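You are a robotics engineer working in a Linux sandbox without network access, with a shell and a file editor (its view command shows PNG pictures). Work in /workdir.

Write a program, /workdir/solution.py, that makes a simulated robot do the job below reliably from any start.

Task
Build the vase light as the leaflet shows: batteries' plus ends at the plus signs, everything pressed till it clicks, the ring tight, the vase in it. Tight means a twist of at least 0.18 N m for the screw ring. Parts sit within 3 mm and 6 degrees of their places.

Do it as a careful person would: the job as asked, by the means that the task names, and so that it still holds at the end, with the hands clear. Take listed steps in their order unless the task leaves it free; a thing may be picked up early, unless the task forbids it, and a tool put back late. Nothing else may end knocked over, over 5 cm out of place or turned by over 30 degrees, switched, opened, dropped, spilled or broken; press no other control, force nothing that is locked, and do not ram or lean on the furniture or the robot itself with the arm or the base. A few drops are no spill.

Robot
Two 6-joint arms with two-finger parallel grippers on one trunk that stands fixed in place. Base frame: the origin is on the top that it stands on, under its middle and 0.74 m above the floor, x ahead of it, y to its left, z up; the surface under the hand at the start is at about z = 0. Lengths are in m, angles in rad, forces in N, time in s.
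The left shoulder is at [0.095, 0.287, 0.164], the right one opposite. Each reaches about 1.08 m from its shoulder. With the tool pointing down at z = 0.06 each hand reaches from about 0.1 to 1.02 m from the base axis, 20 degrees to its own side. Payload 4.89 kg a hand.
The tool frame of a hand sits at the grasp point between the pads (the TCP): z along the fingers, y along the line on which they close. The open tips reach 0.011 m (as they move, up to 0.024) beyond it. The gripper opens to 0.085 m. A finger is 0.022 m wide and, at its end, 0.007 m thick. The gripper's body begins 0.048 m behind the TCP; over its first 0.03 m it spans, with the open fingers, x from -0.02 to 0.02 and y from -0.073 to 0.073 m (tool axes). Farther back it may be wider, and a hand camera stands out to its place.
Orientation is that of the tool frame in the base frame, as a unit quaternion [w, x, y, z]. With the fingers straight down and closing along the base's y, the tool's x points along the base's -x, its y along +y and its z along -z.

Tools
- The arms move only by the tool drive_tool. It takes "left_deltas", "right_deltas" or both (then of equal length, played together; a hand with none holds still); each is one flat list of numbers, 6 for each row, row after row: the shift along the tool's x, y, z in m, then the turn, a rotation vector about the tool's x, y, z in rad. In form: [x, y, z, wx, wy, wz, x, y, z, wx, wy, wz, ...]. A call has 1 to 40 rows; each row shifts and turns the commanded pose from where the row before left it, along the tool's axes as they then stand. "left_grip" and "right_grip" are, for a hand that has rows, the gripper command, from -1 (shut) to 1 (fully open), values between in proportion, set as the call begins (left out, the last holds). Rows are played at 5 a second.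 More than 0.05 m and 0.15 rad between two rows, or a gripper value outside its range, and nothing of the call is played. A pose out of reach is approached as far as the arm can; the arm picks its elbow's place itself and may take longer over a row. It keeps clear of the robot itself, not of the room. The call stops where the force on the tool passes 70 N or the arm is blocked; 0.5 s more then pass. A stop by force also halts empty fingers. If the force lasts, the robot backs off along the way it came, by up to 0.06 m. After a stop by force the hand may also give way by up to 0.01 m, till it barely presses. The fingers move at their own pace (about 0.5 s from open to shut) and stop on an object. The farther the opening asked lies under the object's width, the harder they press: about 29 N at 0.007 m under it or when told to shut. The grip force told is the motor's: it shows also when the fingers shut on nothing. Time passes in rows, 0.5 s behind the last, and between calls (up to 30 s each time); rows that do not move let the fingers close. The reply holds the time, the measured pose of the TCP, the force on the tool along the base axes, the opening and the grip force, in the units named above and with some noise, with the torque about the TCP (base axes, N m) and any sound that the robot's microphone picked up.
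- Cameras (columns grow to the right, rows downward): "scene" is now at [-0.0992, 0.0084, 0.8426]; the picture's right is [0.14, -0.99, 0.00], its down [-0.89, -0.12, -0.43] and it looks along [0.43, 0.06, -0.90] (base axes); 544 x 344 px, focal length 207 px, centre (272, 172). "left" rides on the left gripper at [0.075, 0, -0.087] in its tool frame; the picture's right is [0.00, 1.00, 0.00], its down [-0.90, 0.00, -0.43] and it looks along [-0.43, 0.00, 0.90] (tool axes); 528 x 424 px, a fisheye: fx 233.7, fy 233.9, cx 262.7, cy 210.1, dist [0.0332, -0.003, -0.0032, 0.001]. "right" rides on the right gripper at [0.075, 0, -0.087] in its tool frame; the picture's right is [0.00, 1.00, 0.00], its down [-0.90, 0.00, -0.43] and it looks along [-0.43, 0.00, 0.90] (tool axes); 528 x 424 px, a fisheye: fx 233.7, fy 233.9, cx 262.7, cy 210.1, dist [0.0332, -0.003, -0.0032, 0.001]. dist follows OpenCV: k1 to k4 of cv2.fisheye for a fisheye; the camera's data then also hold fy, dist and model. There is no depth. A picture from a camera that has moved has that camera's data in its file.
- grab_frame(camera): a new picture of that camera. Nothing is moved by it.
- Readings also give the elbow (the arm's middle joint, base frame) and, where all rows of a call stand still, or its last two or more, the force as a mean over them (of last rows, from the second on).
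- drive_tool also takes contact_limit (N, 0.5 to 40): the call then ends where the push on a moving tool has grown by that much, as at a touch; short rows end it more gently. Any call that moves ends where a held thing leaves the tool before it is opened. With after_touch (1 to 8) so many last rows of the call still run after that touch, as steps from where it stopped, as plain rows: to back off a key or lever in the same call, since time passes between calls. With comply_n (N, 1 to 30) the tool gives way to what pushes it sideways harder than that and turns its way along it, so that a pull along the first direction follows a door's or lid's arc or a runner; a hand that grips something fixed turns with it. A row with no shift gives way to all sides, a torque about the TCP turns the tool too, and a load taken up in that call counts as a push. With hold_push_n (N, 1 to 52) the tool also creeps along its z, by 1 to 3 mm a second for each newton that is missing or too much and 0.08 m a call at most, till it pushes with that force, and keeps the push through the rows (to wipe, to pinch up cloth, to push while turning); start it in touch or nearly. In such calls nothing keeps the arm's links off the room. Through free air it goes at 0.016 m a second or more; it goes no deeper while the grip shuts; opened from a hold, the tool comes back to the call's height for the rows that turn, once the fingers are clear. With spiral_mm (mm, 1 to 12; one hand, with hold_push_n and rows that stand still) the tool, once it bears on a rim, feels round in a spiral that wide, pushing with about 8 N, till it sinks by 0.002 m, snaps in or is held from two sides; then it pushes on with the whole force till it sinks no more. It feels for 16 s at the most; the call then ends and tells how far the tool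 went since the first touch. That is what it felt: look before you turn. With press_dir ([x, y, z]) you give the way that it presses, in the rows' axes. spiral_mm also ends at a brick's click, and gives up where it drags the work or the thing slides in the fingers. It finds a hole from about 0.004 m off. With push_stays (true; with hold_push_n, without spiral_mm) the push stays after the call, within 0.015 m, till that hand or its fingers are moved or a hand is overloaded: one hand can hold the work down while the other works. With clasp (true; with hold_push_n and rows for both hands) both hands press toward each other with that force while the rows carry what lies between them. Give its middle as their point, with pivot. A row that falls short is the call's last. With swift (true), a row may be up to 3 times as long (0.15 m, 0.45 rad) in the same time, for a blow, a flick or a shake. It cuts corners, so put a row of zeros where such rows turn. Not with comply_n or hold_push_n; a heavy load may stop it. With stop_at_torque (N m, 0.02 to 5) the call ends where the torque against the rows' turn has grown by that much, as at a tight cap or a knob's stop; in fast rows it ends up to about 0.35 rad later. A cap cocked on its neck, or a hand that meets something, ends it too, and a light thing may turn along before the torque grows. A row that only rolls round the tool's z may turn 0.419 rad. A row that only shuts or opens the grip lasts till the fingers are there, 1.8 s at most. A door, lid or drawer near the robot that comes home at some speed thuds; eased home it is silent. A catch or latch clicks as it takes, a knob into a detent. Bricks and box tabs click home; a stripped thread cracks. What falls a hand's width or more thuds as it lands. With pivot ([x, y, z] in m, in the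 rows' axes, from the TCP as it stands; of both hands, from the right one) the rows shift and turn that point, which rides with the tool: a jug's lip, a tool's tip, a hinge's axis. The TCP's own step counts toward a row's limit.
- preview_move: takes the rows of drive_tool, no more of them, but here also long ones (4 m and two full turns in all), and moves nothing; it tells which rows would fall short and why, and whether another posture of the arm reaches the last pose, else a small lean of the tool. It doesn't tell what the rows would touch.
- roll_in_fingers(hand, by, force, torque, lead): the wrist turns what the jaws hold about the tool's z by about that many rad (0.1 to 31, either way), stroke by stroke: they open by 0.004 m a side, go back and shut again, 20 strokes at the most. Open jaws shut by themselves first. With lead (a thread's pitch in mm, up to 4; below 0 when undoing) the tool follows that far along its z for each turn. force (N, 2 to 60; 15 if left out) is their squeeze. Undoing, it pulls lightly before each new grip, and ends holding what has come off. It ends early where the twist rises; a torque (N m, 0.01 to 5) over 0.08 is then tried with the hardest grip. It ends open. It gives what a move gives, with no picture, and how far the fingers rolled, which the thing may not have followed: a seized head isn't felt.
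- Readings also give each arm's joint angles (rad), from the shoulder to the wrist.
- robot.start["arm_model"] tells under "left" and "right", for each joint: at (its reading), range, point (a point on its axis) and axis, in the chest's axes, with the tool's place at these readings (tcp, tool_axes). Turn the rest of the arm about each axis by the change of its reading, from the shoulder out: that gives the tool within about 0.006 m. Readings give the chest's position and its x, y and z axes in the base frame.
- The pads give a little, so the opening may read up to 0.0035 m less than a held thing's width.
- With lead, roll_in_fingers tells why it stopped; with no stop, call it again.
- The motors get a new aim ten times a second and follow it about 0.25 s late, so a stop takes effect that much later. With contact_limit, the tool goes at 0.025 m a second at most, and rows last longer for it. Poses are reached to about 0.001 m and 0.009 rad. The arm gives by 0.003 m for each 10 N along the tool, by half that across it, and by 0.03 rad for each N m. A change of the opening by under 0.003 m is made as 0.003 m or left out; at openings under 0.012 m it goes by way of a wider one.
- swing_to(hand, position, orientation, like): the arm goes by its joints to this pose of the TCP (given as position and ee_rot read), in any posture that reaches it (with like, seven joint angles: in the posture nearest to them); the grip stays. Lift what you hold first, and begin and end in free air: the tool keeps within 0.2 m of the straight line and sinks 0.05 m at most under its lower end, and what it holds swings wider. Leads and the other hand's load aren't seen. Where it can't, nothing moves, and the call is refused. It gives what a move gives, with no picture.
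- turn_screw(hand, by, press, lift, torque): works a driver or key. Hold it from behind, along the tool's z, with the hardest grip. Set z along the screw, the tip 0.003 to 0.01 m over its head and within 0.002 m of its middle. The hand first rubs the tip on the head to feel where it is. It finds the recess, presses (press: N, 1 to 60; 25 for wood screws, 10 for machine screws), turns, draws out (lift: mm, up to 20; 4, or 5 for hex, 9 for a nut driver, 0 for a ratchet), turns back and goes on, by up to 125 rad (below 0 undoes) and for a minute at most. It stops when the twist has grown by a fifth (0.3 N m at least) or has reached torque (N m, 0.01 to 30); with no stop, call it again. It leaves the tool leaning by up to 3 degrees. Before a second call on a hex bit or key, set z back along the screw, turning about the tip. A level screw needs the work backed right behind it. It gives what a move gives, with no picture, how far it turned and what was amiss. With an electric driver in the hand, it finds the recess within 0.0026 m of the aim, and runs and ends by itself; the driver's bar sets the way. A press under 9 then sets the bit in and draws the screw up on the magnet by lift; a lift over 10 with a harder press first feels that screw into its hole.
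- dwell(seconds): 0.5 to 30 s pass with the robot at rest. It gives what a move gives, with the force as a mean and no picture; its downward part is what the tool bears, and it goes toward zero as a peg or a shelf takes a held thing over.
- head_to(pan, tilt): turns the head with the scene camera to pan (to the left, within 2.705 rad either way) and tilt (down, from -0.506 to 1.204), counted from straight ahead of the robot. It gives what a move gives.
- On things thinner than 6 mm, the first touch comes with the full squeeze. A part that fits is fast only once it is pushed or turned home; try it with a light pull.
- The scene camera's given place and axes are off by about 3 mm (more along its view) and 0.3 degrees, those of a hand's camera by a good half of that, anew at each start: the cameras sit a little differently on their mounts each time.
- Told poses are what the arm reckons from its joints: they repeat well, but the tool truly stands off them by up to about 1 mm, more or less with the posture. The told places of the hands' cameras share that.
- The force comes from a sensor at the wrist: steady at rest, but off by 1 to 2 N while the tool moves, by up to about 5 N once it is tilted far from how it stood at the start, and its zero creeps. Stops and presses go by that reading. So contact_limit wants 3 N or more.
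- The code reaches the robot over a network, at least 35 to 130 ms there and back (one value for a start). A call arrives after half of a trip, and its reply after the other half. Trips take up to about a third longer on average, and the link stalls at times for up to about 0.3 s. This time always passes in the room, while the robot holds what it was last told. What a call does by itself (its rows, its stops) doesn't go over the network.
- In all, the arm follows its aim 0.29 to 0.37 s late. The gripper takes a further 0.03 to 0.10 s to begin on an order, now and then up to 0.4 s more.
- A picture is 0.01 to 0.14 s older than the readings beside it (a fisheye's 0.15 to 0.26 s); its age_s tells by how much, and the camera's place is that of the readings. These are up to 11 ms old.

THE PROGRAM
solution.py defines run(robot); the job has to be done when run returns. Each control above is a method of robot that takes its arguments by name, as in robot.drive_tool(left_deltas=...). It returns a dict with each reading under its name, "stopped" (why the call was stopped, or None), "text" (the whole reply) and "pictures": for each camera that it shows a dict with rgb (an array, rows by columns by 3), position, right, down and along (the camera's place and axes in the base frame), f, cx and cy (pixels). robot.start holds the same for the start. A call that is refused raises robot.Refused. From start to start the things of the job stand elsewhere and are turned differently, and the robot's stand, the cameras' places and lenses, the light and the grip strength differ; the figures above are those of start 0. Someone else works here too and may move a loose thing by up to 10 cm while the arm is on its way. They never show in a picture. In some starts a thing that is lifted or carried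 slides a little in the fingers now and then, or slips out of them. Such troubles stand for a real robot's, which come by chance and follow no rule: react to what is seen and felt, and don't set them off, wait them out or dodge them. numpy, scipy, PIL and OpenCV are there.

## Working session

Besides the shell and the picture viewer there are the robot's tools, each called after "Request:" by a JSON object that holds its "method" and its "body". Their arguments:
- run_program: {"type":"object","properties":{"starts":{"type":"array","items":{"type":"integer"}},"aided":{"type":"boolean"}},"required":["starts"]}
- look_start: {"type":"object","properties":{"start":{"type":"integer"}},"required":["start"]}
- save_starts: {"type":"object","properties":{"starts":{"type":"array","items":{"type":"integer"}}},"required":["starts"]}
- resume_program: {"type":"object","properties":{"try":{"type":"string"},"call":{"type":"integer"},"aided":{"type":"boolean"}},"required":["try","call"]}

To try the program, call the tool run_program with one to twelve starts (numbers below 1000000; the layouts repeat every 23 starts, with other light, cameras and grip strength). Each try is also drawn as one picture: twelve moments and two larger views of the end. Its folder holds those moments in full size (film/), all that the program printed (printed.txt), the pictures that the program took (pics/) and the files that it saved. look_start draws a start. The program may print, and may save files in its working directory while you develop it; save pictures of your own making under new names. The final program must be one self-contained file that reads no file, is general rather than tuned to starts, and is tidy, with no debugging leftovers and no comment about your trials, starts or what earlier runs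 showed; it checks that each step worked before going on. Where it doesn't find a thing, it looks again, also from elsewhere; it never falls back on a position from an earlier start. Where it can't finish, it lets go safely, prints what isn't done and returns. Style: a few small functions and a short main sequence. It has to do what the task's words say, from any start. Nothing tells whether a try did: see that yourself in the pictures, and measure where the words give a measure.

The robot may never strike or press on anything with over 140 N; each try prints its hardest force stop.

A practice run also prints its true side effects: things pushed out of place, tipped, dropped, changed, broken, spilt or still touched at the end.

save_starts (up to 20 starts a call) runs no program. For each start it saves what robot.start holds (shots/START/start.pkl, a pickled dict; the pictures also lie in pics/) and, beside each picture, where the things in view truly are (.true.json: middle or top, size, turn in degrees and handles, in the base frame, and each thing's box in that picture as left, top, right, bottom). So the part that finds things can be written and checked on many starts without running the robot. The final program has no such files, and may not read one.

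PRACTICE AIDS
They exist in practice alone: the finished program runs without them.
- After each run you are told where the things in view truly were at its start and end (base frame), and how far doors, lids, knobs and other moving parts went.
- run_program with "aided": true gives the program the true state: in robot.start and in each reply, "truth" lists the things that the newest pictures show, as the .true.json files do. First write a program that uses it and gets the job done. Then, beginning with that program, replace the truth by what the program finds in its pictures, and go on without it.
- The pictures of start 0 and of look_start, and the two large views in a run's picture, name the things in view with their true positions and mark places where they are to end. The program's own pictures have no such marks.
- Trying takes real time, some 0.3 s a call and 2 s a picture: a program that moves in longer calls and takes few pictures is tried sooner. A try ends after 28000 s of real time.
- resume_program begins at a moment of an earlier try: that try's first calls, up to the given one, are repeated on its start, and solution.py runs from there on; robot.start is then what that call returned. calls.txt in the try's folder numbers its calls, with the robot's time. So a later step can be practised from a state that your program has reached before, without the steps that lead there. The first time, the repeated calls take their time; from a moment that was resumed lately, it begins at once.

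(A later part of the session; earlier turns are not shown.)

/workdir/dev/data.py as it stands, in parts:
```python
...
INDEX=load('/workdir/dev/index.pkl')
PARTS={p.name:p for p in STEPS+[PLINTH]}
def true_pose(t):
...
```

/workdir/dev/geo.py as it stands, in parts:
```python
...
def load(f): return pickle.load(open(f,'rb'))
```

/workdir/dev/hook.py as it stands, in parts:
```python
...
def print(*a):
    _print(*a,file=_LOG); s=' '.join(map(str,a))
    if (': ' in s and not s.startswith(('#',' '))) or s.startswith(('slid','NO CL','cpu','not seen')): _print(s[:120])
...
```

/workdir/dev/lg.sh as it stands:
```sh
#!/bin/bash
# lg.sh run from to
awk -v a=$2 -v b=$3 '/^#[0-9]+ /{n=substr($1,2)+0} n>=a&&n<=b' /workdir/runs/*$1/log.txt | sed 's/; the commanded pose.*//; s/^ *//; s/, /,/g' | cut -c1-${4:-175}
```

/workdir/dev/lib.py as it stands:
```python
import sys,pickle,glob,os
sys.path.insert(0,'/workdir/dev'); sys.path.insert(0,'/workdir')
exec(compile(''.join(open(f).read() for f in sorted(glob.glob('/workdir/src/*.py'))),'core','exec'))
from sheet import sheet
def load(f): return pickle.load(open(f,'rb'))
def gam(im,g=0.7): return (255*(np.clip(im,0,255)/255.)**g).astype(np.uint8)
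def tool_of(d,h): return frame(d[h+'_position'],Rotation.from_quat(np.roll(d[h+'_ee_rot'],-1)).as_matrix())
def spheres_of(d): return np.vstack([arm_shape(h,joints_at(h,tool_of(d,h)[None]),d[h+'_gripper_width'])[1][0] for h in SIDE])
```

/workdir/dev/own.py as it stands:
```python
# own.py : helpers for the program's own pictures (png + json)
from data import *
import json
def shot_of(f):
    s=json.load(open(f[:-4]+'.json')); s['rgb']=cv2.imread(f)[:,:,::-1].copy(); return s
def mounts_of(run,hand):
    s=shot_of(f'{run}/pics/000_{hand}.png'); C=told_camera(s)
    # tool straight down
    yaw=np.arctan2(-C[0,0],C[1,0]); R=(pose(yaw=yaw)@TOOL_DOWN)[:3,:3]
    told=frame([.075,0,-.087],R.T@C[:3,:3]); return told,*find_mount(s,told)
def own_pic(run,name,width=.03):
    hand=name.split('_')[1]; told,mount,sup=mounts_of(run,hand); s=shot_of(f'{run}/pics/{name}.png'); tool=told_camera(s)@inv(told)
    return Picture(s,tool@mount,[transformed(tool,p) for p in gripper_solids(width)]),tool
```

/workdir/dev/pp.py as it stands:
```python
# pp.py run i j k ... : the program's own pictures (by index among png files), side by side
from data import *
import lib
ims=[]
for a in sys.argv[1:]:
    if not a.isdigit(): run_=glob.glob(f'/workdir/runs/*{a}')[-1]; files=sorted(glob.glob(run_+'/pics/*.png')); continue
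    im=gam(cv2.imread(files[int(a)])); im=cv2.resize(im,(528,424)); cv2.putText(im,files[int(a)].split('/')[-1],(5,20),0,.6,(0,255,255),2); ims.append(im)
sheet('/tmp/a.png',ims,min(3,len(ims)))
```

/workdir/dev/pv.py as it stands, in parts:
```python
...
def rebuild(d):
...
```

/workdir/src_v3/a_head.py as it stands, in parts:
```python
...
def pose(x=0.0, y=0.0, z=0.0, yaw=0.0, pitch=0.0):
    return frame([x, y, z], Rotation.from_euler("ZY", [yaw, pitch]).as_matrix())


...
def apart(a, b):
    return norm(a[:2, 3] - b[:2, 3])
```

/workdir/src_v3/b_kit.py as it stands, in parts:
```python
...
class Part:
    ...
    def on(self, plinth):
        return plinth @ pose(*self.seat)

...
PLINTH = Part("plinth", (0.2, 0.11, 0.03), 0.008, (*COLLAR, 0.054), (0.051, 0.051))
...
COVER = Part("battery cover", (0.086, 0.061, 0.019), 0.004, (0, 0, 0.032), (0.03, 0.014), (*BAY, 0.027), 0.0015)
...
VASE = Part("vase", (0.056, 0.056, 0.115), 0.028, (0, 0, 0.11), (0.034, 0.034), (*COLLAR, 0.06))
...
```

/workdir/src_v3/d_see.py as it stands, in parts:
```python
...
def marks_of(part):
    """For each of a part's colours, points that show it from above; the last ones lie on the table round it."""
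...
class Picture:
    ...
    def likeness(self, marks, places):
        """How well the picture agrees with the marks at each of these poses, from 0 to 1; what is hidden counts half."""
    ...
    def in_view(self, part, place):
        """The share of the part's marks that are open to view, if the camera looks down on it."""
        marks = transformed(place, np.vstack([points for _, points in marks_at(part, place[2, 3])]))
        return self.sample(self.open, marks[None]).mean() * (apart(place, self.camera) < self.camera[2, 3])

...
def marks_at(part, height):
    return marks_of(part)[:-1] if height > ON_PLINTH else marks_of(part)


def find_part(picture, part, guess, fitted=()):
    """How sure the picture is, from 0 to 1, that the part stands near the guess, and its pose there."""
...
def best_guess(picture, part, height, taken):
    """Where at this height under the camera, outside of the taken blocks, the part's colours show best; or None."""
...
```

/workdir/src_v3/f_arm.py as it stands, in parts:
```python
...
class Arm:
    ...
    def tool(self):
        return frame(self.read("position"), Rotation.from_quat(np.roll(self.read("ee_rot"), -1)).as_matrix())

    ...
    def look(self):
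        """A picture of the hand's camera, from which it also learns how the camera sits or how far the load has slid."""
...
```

View /tmp/a.png

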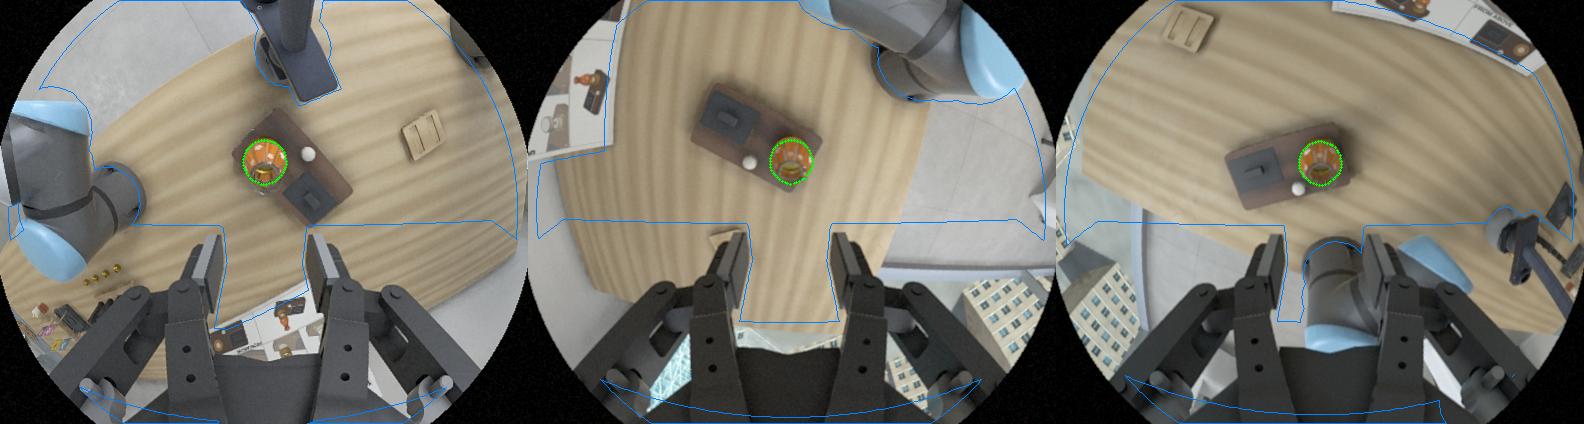

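```bash
cd /workdir/dev; export OMP_NUM_THREADS=1 OPENBLAS_NUM_THREADS=1; cat > vs2.py <<'E'
from pv import *
v=[]
for f in sorted(glob.glob('/workdir/runs/02[3568]_*/p[0-9][0-9][0-9].pkl')):
    d=load(f)
    if 'screw ring' not in d['fitted'] or 'plinth' not in d['places'] or 'shows_in_seat' in d['who']: continue
    room,arm=rebuild(d); g=VASE.on(room.places[PLINTH])
    if apart(g,arm.tool)>.1 or arm.tool[2,3]<.18: continue
    P=arm.look()
    if P.in_view(VASE,g)>.9: v.append(P.likeness(marks_at(VASE,.06),g[None])[0])
print(len(v),np.percentile(v,[0,50,90,100]))
E
python3 vs2.py; cd ..; for r in 019 021 022 023 025 026 028; do grep -h -A1 "left the tool" runs/${r}_*/log.txt | grep -v "^--" | paste - - | sed -E 's/^#[0-9]+ t([0-9]+) . ([a-z_<]*) n([0-9]+) \[[^,]*, [^,]*, ([0-9.]*)\].*row ([0-9]+).*\t([a-z ]*):.*/'$r' t\1 \2 row \5 of \3 z \4 \6/' | cut -c1-150; done
```

```text
019 t52 travel<set_down<fetch row 10 of 10 z 0.1744 first battery
019 t132 travel<home_in<bring_over_seat row 6 of 32 z 0.1984 second battery
019 t63 move<home_in<bring_over_seat row 4 of 5 z 0.0885 first battery
022 t80 travel<home_in<over_seat row 11 of 13 z 0.1955 second battery
022 t110 move<rise<back_off row 3 of 7 z 0.1022 second battery
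022 t144 move<rise<back_off row 3 of 7 z 0.1109 second battery
023 t33 move<fetch row 6 of 6 z 0.1866 first battery
023 t95 move<fetch row 6 of 6 z 0.1864 second battery
023 t320 move<fetch row 5 of 6 z 0.1756 screw ring
025 t41 travel<home_in<over_seat row 9 of 9 z 0.1902 first battery
025 t416 move<fetch<works row 5 of 6 z 0.2593 vase
025 t27 move<fetch<works row 5 of 6 z 0.1862 first battery
026 t38 travel<home_in<over_seat row 8 of 9 z 0.1906 first battery
026 t86 move<fetch row 3 of 6 z 0.1303 first battery
028 t401 travel<set_down<fetch row 4 of 35 z 0.1734 dimmer knob
028 t71 travel<set_down<fetch row 7 of 10 z 0.1871 first battery
028 t93 move<home_in<over_seat row 4 of 4 z 0.0851 second battery
028 t414 travel<home_in<over_seat row 3 of 11 z 0.2151 dimmer knobTraceback (most recent call last):
  File "/workdir/dev/vs2.py", line 6, in <module>
    room,arm=rebuild(d); g=VASE.on(room.places[PLINTH])
             ~~~~~~~^^^
  File "/workdir/dev/pv.py", line 5, in rebuild
    room=Room(None); room.table,room.leaflet=d['table'],d['leaflet']; room.places={PARTS[k]:v for k,v in d['places'].items()}; room.fitted=[PARTS[k] for k in d['fitted']]
                                                                                   ~~~~~^^^
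KeyError: 'toppled-vase'
```

```bash
cd /workdir/dev; export OMP_NUM_THREADS=1 OPENBLAS_NUM_THREADS=1; sed -i 's/STEPS+\[PLINTH\]}/[*SURE]}/' data.py; python3 vs2.py; python3 pv.py 028_start304 214 216 218 226 228 >/dev/null 2>&1; bash lg.sh 028_start304 212 240 150
```

```text
92 [0.06 0.08 0.1  0.13]
#212 t401 l travel<set_down<fetch n35 [0.3085,0.5006,0.1734] F [-1.0,0.0,0.4] w 0.0 17.2 heard: thud stopped in row 4 (left hand): the held thing left
dimmer knob: the dimmer knob is not in the fingers
#213 t402 l rise<back_off n3 [0.3082,0.5007,0.2001] F [-0.4,0.1,0.6] w 0.0 17.3
#214 t404 l travel<look_at<search n6 [0.2676,0.5007,0.3597] F [0.1,-0.6,0.8] w 0.0851 0.1
#215 pic left dimmer knob ['look_at','search']
moved dimmer knob ([0.277,0.493,0.009],-161.0,0) -> ([0.304,0.562,0.009],-140.0,180)
seen pli(-0.6 -1.1 -0.1d) kno+NEW[0.302 0.562 0.   ](1.8 -1.0)
#216 t407 l travel<home_in<take n7 [0.2635,0.5511,0.1769] F [-0.5,0.0,0.6] w 0.0343 0.1
#217 pic left dimmer knob ['home_in','take','fetch']
seen pli(0.1 -0.8 -0.3d) kno(1.3 -0.1)
#218 t409 l move<home_in<take n5 [0.2647,0.5505,0.0723] F [-0.2,-0.2,0.5] w 0.0343 0.0
#219 pic left dimmer knob ['home_in','take','fetch']
seen kno(1.4 -0.5)
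#220 t410 l move<home_in<take n3 [0.3032,0.5616,0.0718] F [-0.4,-0.9,0.4] w 0.0343 0.0
#221 t412 l move<settle<take n3 [0.3024,0.5611,0.0613] F [-0.2,-0.2,0.3] w 0.0343 0.1
#222 t413 l move<settle<take n3 [0.3033,0.5617,0.0612] F [0.1,0.1,0.5] w 0.0343 0.0
#223 t414 l move<settle<take n3 [0.3017,0.562,0.0612] F [0.1,-0.1,0.6] w 0.0343 0.2
#224 t418 l feel<lower<take n12 [0.302,0.5619,0.0274] F [-0.5,-0.8,0.4] w 0.0343 0.1
#225 t419 l take<fetch n1 [0.302,0.5619,0.0274] F [-0.3,-0.4,0.8] w 0.022 21.2
#226 t421 l move<fetch n6 [0.3017,0.5617,0.1776] F [0.1,-0.2,0.1] w 0.0217 21.7
#227 t423 r stand_aside<travel<home_in n10 [0.4631,0.017,0.3659] F [0.7,-0.1,0.2] w 0.0668 0.0
#228 t425 r stand_aside<travel<home_in n3 [0.4592,0.0155,0.3659] F [1.2,-0.6,0.0] w 0.0668 0.1
#229 t428 l travel<home_in<over_seat n14 [0.2932,0.324,0.2074] F [-0.4,0.1,0.4] w 0.0213 22.1
#230 pic left plinth ['home_in','over_seat','seat']
in hand dimmer knob [ 2.2 -0.  19.4] tilt 178 size [0.022,0.022,0.017] [0.179,0.197]
seen pli(-1.3 -0.4 -0.1d)
#231 t430 l move<home_in<over_seat n5 [0.2931,0.325,0.1023] F [-0.1,-0.2,0.5] w 0.0213 21.5
#232 pic left plinth ['home_in','over_seat','seat']
in hand dimmer knob [ 2.2 -0.1 19.3] tilt 178 size [0.022,0.022,0.017] [0.074,0.092]
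seen pli(-1.2 -0.2 -0.2d)
#233 t432 l move<home_in<over_seat n4 [0.3054,0.2874,0.1021] F [-0.5,-0.2,0.1] w 0.0213 21.6
#234 t434 l move<settle<seat n3 [0.3055,0.2876,0.0917] F [0.4,-0.6,0.3] w 0.0213 21.6
#235 t437 l feel<seat n20 [0.3058,0.2876,0.0688] F [0.0,-0.3,1.2] w 0.0213 21.2 stopped in row 14 (left hand): the force on the tool changed by as muc
dimmer knob touch [ 0.1  0.6 11.8] True
#236 t439 l feel<seat n20 [0.306,0.2874,0.0684] F [-0.3,-0.1,1.9] w 0.0213 21.7 stopped in row 8 (left hand): the force on the tool changed by as much
dimmer knob pressed [-0.1  0.7 11.4] False
dimmer knob: the dimmer knob does not go in
#237 t441 l rise<back_off n6 [0.3061,0.2874,0.2002] F [-0.7,0.0,-0.1] w 0.0213 22.1
#238 t450 l travel<set_down<put_back n39 [0.2615,0.2172,0.1778] F [-0.5,-0.5,0.5] w 0.0213 21.5
#239 t452 l move<set_down<put_back n5 [0.2614,0.2177,0.0618] F [-0.2,-0.2,0.5] w 0.0213 22.3
#240 t455 l feel<lower<set_down n16 [0.2618,0.2178,0.0277] F [0.5,-0.5,1.4] w 0.0213 21.4 stopped in row 14 (left hand): the force on the tool changed
```

```bash
cd /workdir/dev; ls ../runs/027_start307/pics/*.png | wc -l; python3 - <<'E'
import glob,json
for r in ('306','307'):
    fs=sorted(glob.glob(f'/workdir/runs/027_start{r}/pics/*.png'))
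    print(r,' '.join('%d:%.2f'%(i,json.load(open(f[:-4]+'.json'))['position'][2]) for i,f in enumerate(fs)))
E
```

```text
187
306 0:0.35 1:0.42 2:0.85 3:0.85 4:0.39 5:0.45 6:0.29 7:0.19 8:0.29 9:0.27 10:0.17 11:0.26 12:0.16 13:0.28 14:0.17 15:0.27 16:0.17 17:0.39 18:0.27 19:0.17 20:0.39 21:0.27 22:0.17 23:0.27 24:0.16 25:0.28 26:0.17 27:0.13 28:0.29 29:0.18 30:0.27 31:0.16 32:0.39 33:0.27 34:0.16 35:0.27 36:0.16 37:0.27 38:0.16 39:0.27 40:0.16 41:0.27 42:0.16 43:0.29 44:0.19 45:0.27 46:0.17 47:0.30 48:0.20 49:0.26 50:0.16 51:0.30 52:0.20 53:0.26 54:0.16 55:0.30 56:0.20 57:0.26 58:0.16 59:0.26 60:0.16 61:0.29 62:0.19 63:0.35 64:0.24 65:0.41 66:0.30 67:0.41
307 0:0.38 1:0.35 2:0.84 3:0.84 4:0.45 5:0.45 6:0.27 7:0.17 8:0.28 9:0.39 10:0.29 11:0.19 12:0.29 13:0.29 14:0.19 15:0.29 16:0.29 17:0.19 18:0.29 19:0.29 20:0.19 21:0.30 22:0.30 23:0.19 24:0.30 25:0.30 26:0.19 27:0.30 28:0.30 29:0.19 30:0.30 31:0.29 32:0.19 33:0.29 34:0.29 35:0.19 36:0.29 37:0.29 38:0.19 39:0.30 40:0.30 41:0.19 42:0.30 43:0.30 44:0.19 45:0.30 46:0.30 47:0.19 48:0.29 49:0.19 50:0.29 51:0.29 52:0.18 53:0.29 54:0.29 55:0.19 56:0.29 57:0.29 58:0.19 59:0.29 60:0.29 61:0.19 62:0.29 63:0.29 64:0.19 65:0.26 66:0.16 67:0.45 68:0.29 69:0.19 70:0.29 71:0.24 72:0.14 73:0.26 74:0.16 75:0.28 76:0.17 77:0.27 78:0.17 79:0.28 80:0.17 81:0.29 82:0.19 83:0.29 84:0.27 85:0.17 86:0.30 87:0.39 88:0.29 89:0.19 90:0.29 91:0.29 92:0.19 93:0.29 94:0.29 95:0.19 96:0.29 97:0.29 98:0.19 99:0.29 100:0.30 101:0.19 102:0.30 103:0.30 104:0.19 105:0.45 106:0.45 107:0.39 108:0.39 109:0.39 110:0.45 111:0.39 112:0.45 113:0.45 114:0.45 115:0.39 116:0.45 117:0.45 118:0.45 119:0.45 120:0.45 121:0.45 122:0.45 123:0.39 124:0.39 125:0.39 126:0.45 127:0.39 128:0.45 129:0.45 130:0.45 131:0.39 132:0.39 133:0.39 134:0.39 135:0.45 136:0.45 137:0.45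 138:0.45 139:0.45 140:0.45 141:0.39 142:0.39 143:0.39 144:0.39 145:0.29 146:0.19 147:0.29 148:0.29 149:0.19 150:0.29 151:0.30 152:0.19 153:0.27 154:0.16 155:0.27 156:0.16 157:0.30 158:0.19 159:0.28 160:0.17 161:0.31 162:0.20 163:0.26 164:0.16 165:0.31 166:0.20 167:0.27 168:0.16 169:0.30 170:0.20 171:0.26 172:0.16 173:0.39 174:0.26 175:0.16 176:0.29 177:0.19 178:0.35 179:0.24 180:0.41 181:0.30 182:0.35 183:0.24 184:0.41 185:0.30 186:0.41
```

```bash
cd /workdir/dev; python3 pp.py 027_start307 9 11 38 66 87 89 104 105 145
```

```text
(no output)
```

View /tmp/a.png

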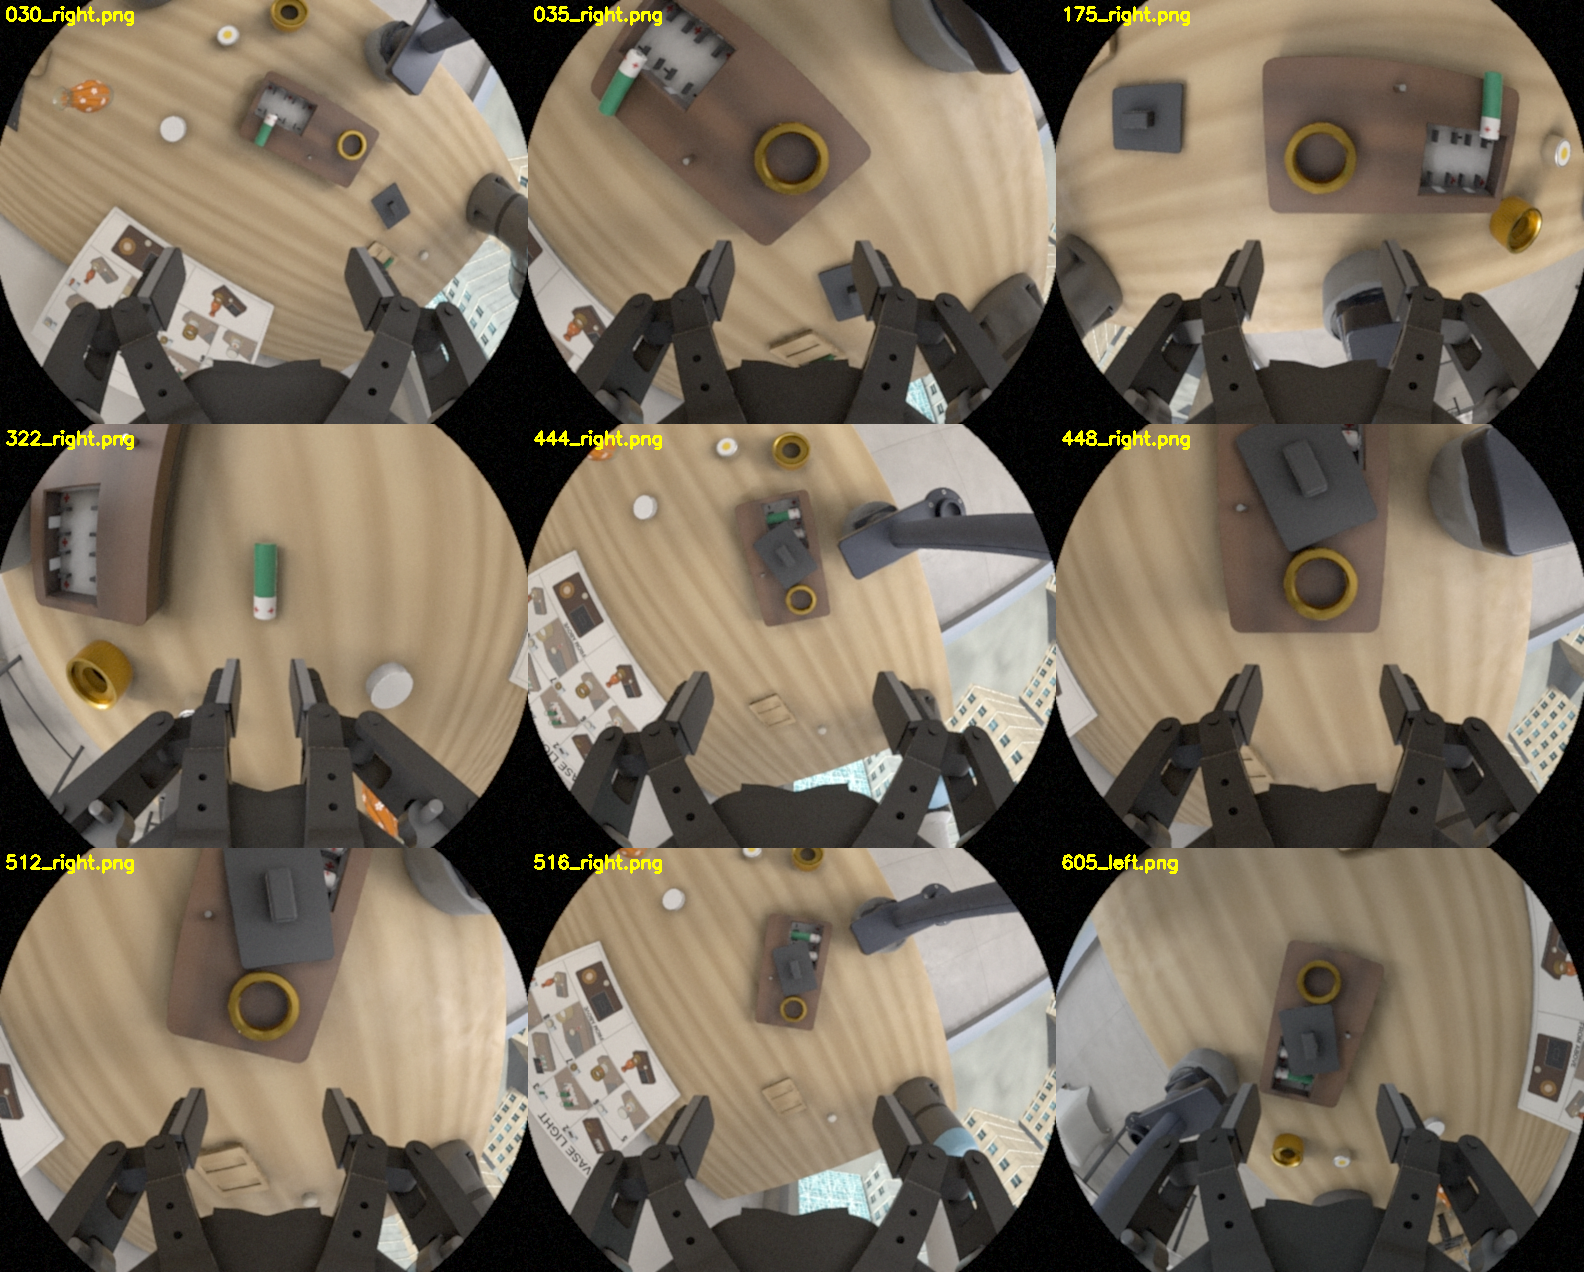

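```bash
cd /workdir/dev; python3 pp.py 027_start306 31 32 34 35 36 38 39 40 41; sed -n 175,235p ../runs/027_start306/calls.txt | awk '{printf "%s:%s%s ", $1,$2,substr($4,1,1)}'
```

```text
175:355.6d 176:359.9d 177:361.6d 178:365.0d 179:366.2d 180:367.3d 181:369.2d 182:370.7d 183:370.7g 184:372.6d 185:372.7g 186:374.4d 187:375.7d 188:377.1d 189:380.2d 190:381.3d 191:383.2d 192:393.9d 193:396.7d 194:398.5d 195:401.8d 196:402.9d 197:404.0d 198:405.9d 199:407.4d 200:407.4g 201:409.3d 202:409.4g 203:411.1d 204:412.4d 205:413.8d 206:415.1d 207:418.2d 208:419.4d 209:421.3d 210:432.4d 211:438.6d 212:440.4d 213:443.7d 214:444.9d 215:446.0d 216:448.0d 217:449.4d 218:449.5g 219:451.4d 220:451.5g 221:453.2d 222:454.5d 223:455.9d 224:459.0d 225:460.1d 226:462.1d 227:476.6d 228:478.3d 229:481.5d 230:482.5d 231:483.7d 232:485.6d 233:491.5d 234:494.5d 235:494.5g 
```

View /tmp/a.png

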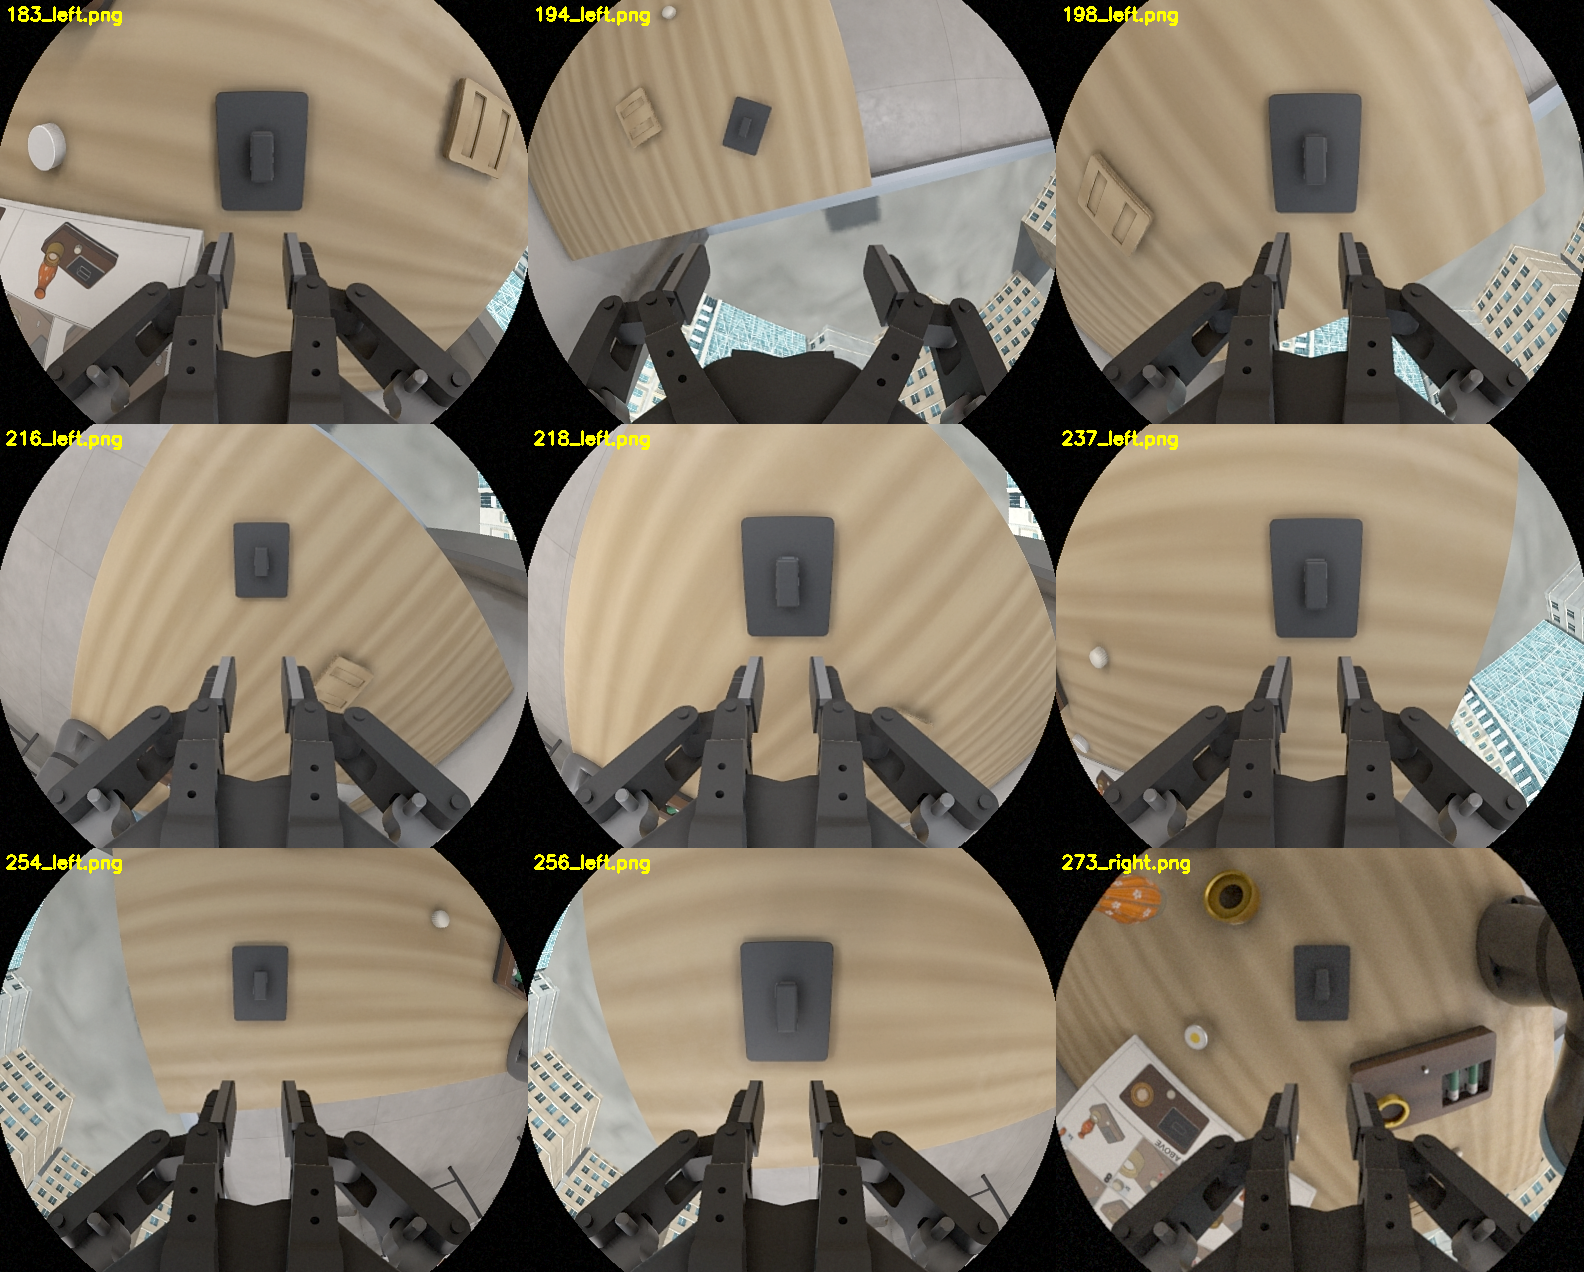

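```bash
cd /workdir/dev; export OMP_NUM_THREADS=1 OPENBLAS_NUM_THREADS=1; python3 - <<'E'
from own import *
run='/workdir/runs/027_start307'
fs=sorted(glob.glob(run+'/pics/*.png'))
for i in [87,88,89,103,104,105,106,107,112,113,141,142,143,144,145]:
    n=os.path.basename(fs[i])[:-4]; P,tool=own_pic(run,n,.085); g=best_guess(P,PLINTH,0,[]); c=best_guess(P,COVER,.03,[])
    s=find_part(P,PLINTH,g) if g is not None else (0,pose()); sc=find_part(P,COVER,c) if c is not None else (0,pose())
    print(n,round(s[0],2),s[1][:3,3],P.likeness(marks_of(PLINTH),s[1][None]),'cover',round(sc[0],2),sc[1][:3,3],round(apart(s[1],sc[1]),3))
E
```

```text
444_right 0.46 [0.16 0.01 0.  ] [0.78] cover 0.95 [ 0.14 -0.04  0.03] 0.048
446_right 0.41 [0.16 0.01 0.  ] [0.8] cover 0.94 [ 0.14 -0.04  0.03] 0.048
448_right 0.35 [0.16 0.01 0.  ] [0.81] cover 0.92 [ 0.14 -0.04  0.03] 0.051
510_right 0.36 [0.21 0.04 0.  ] [0.8] cover 0.92 [0.17 0.   0.03] 0.052
512_right 0.28 [0.21 0.03 0.  ] [0.79] cover 0.9 [ 0.17 -0.    0.03] 0.047
516_right 0.42 [0.21 0.03 0.  ] [0.8] cover 0.85 [0.17 0.   0.03] 0.047
518_right 0.44 [0.21 0.04 0.  ] [0.79] cover 0.85 [0.17 0.   0.03] 0.048
520_right 0.37 [0.21 0.04 0.  ] [0.79] cover 0.96 [0.17 0.   0.03] 0.05
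531_left 0 [0. 0. 0.] [0.54] cover 0 [0. 0. 0.] 0.0
534_left 0 [0. 0. 0.] [0.5] cover 0 [0. 0. 0.] 0.0
595_right 0.39 [0.21 0.04 0.  ] [0.8] cover 0.88 [0.17 0.   0.03] 0.058
597_right 0.39 [0.2  0.03 0.  ] [0.76] cover 0.88 [0.17 0.   0.03] 0.041
600_right 0.27 [0.21 0.04 0.  ] [0.81] cover 0.96 [0.17 0.   0.03] 0.051
602_right 0.39 [0.21 0.04 0.  ] [0.71] cover 0.81 [0.17 0.   0.03] 0.049
605_left 0.34 [0.21 0.04 0.  ] [0.79] cover 0.91 [0.17 0.   0.03] 0.049
```

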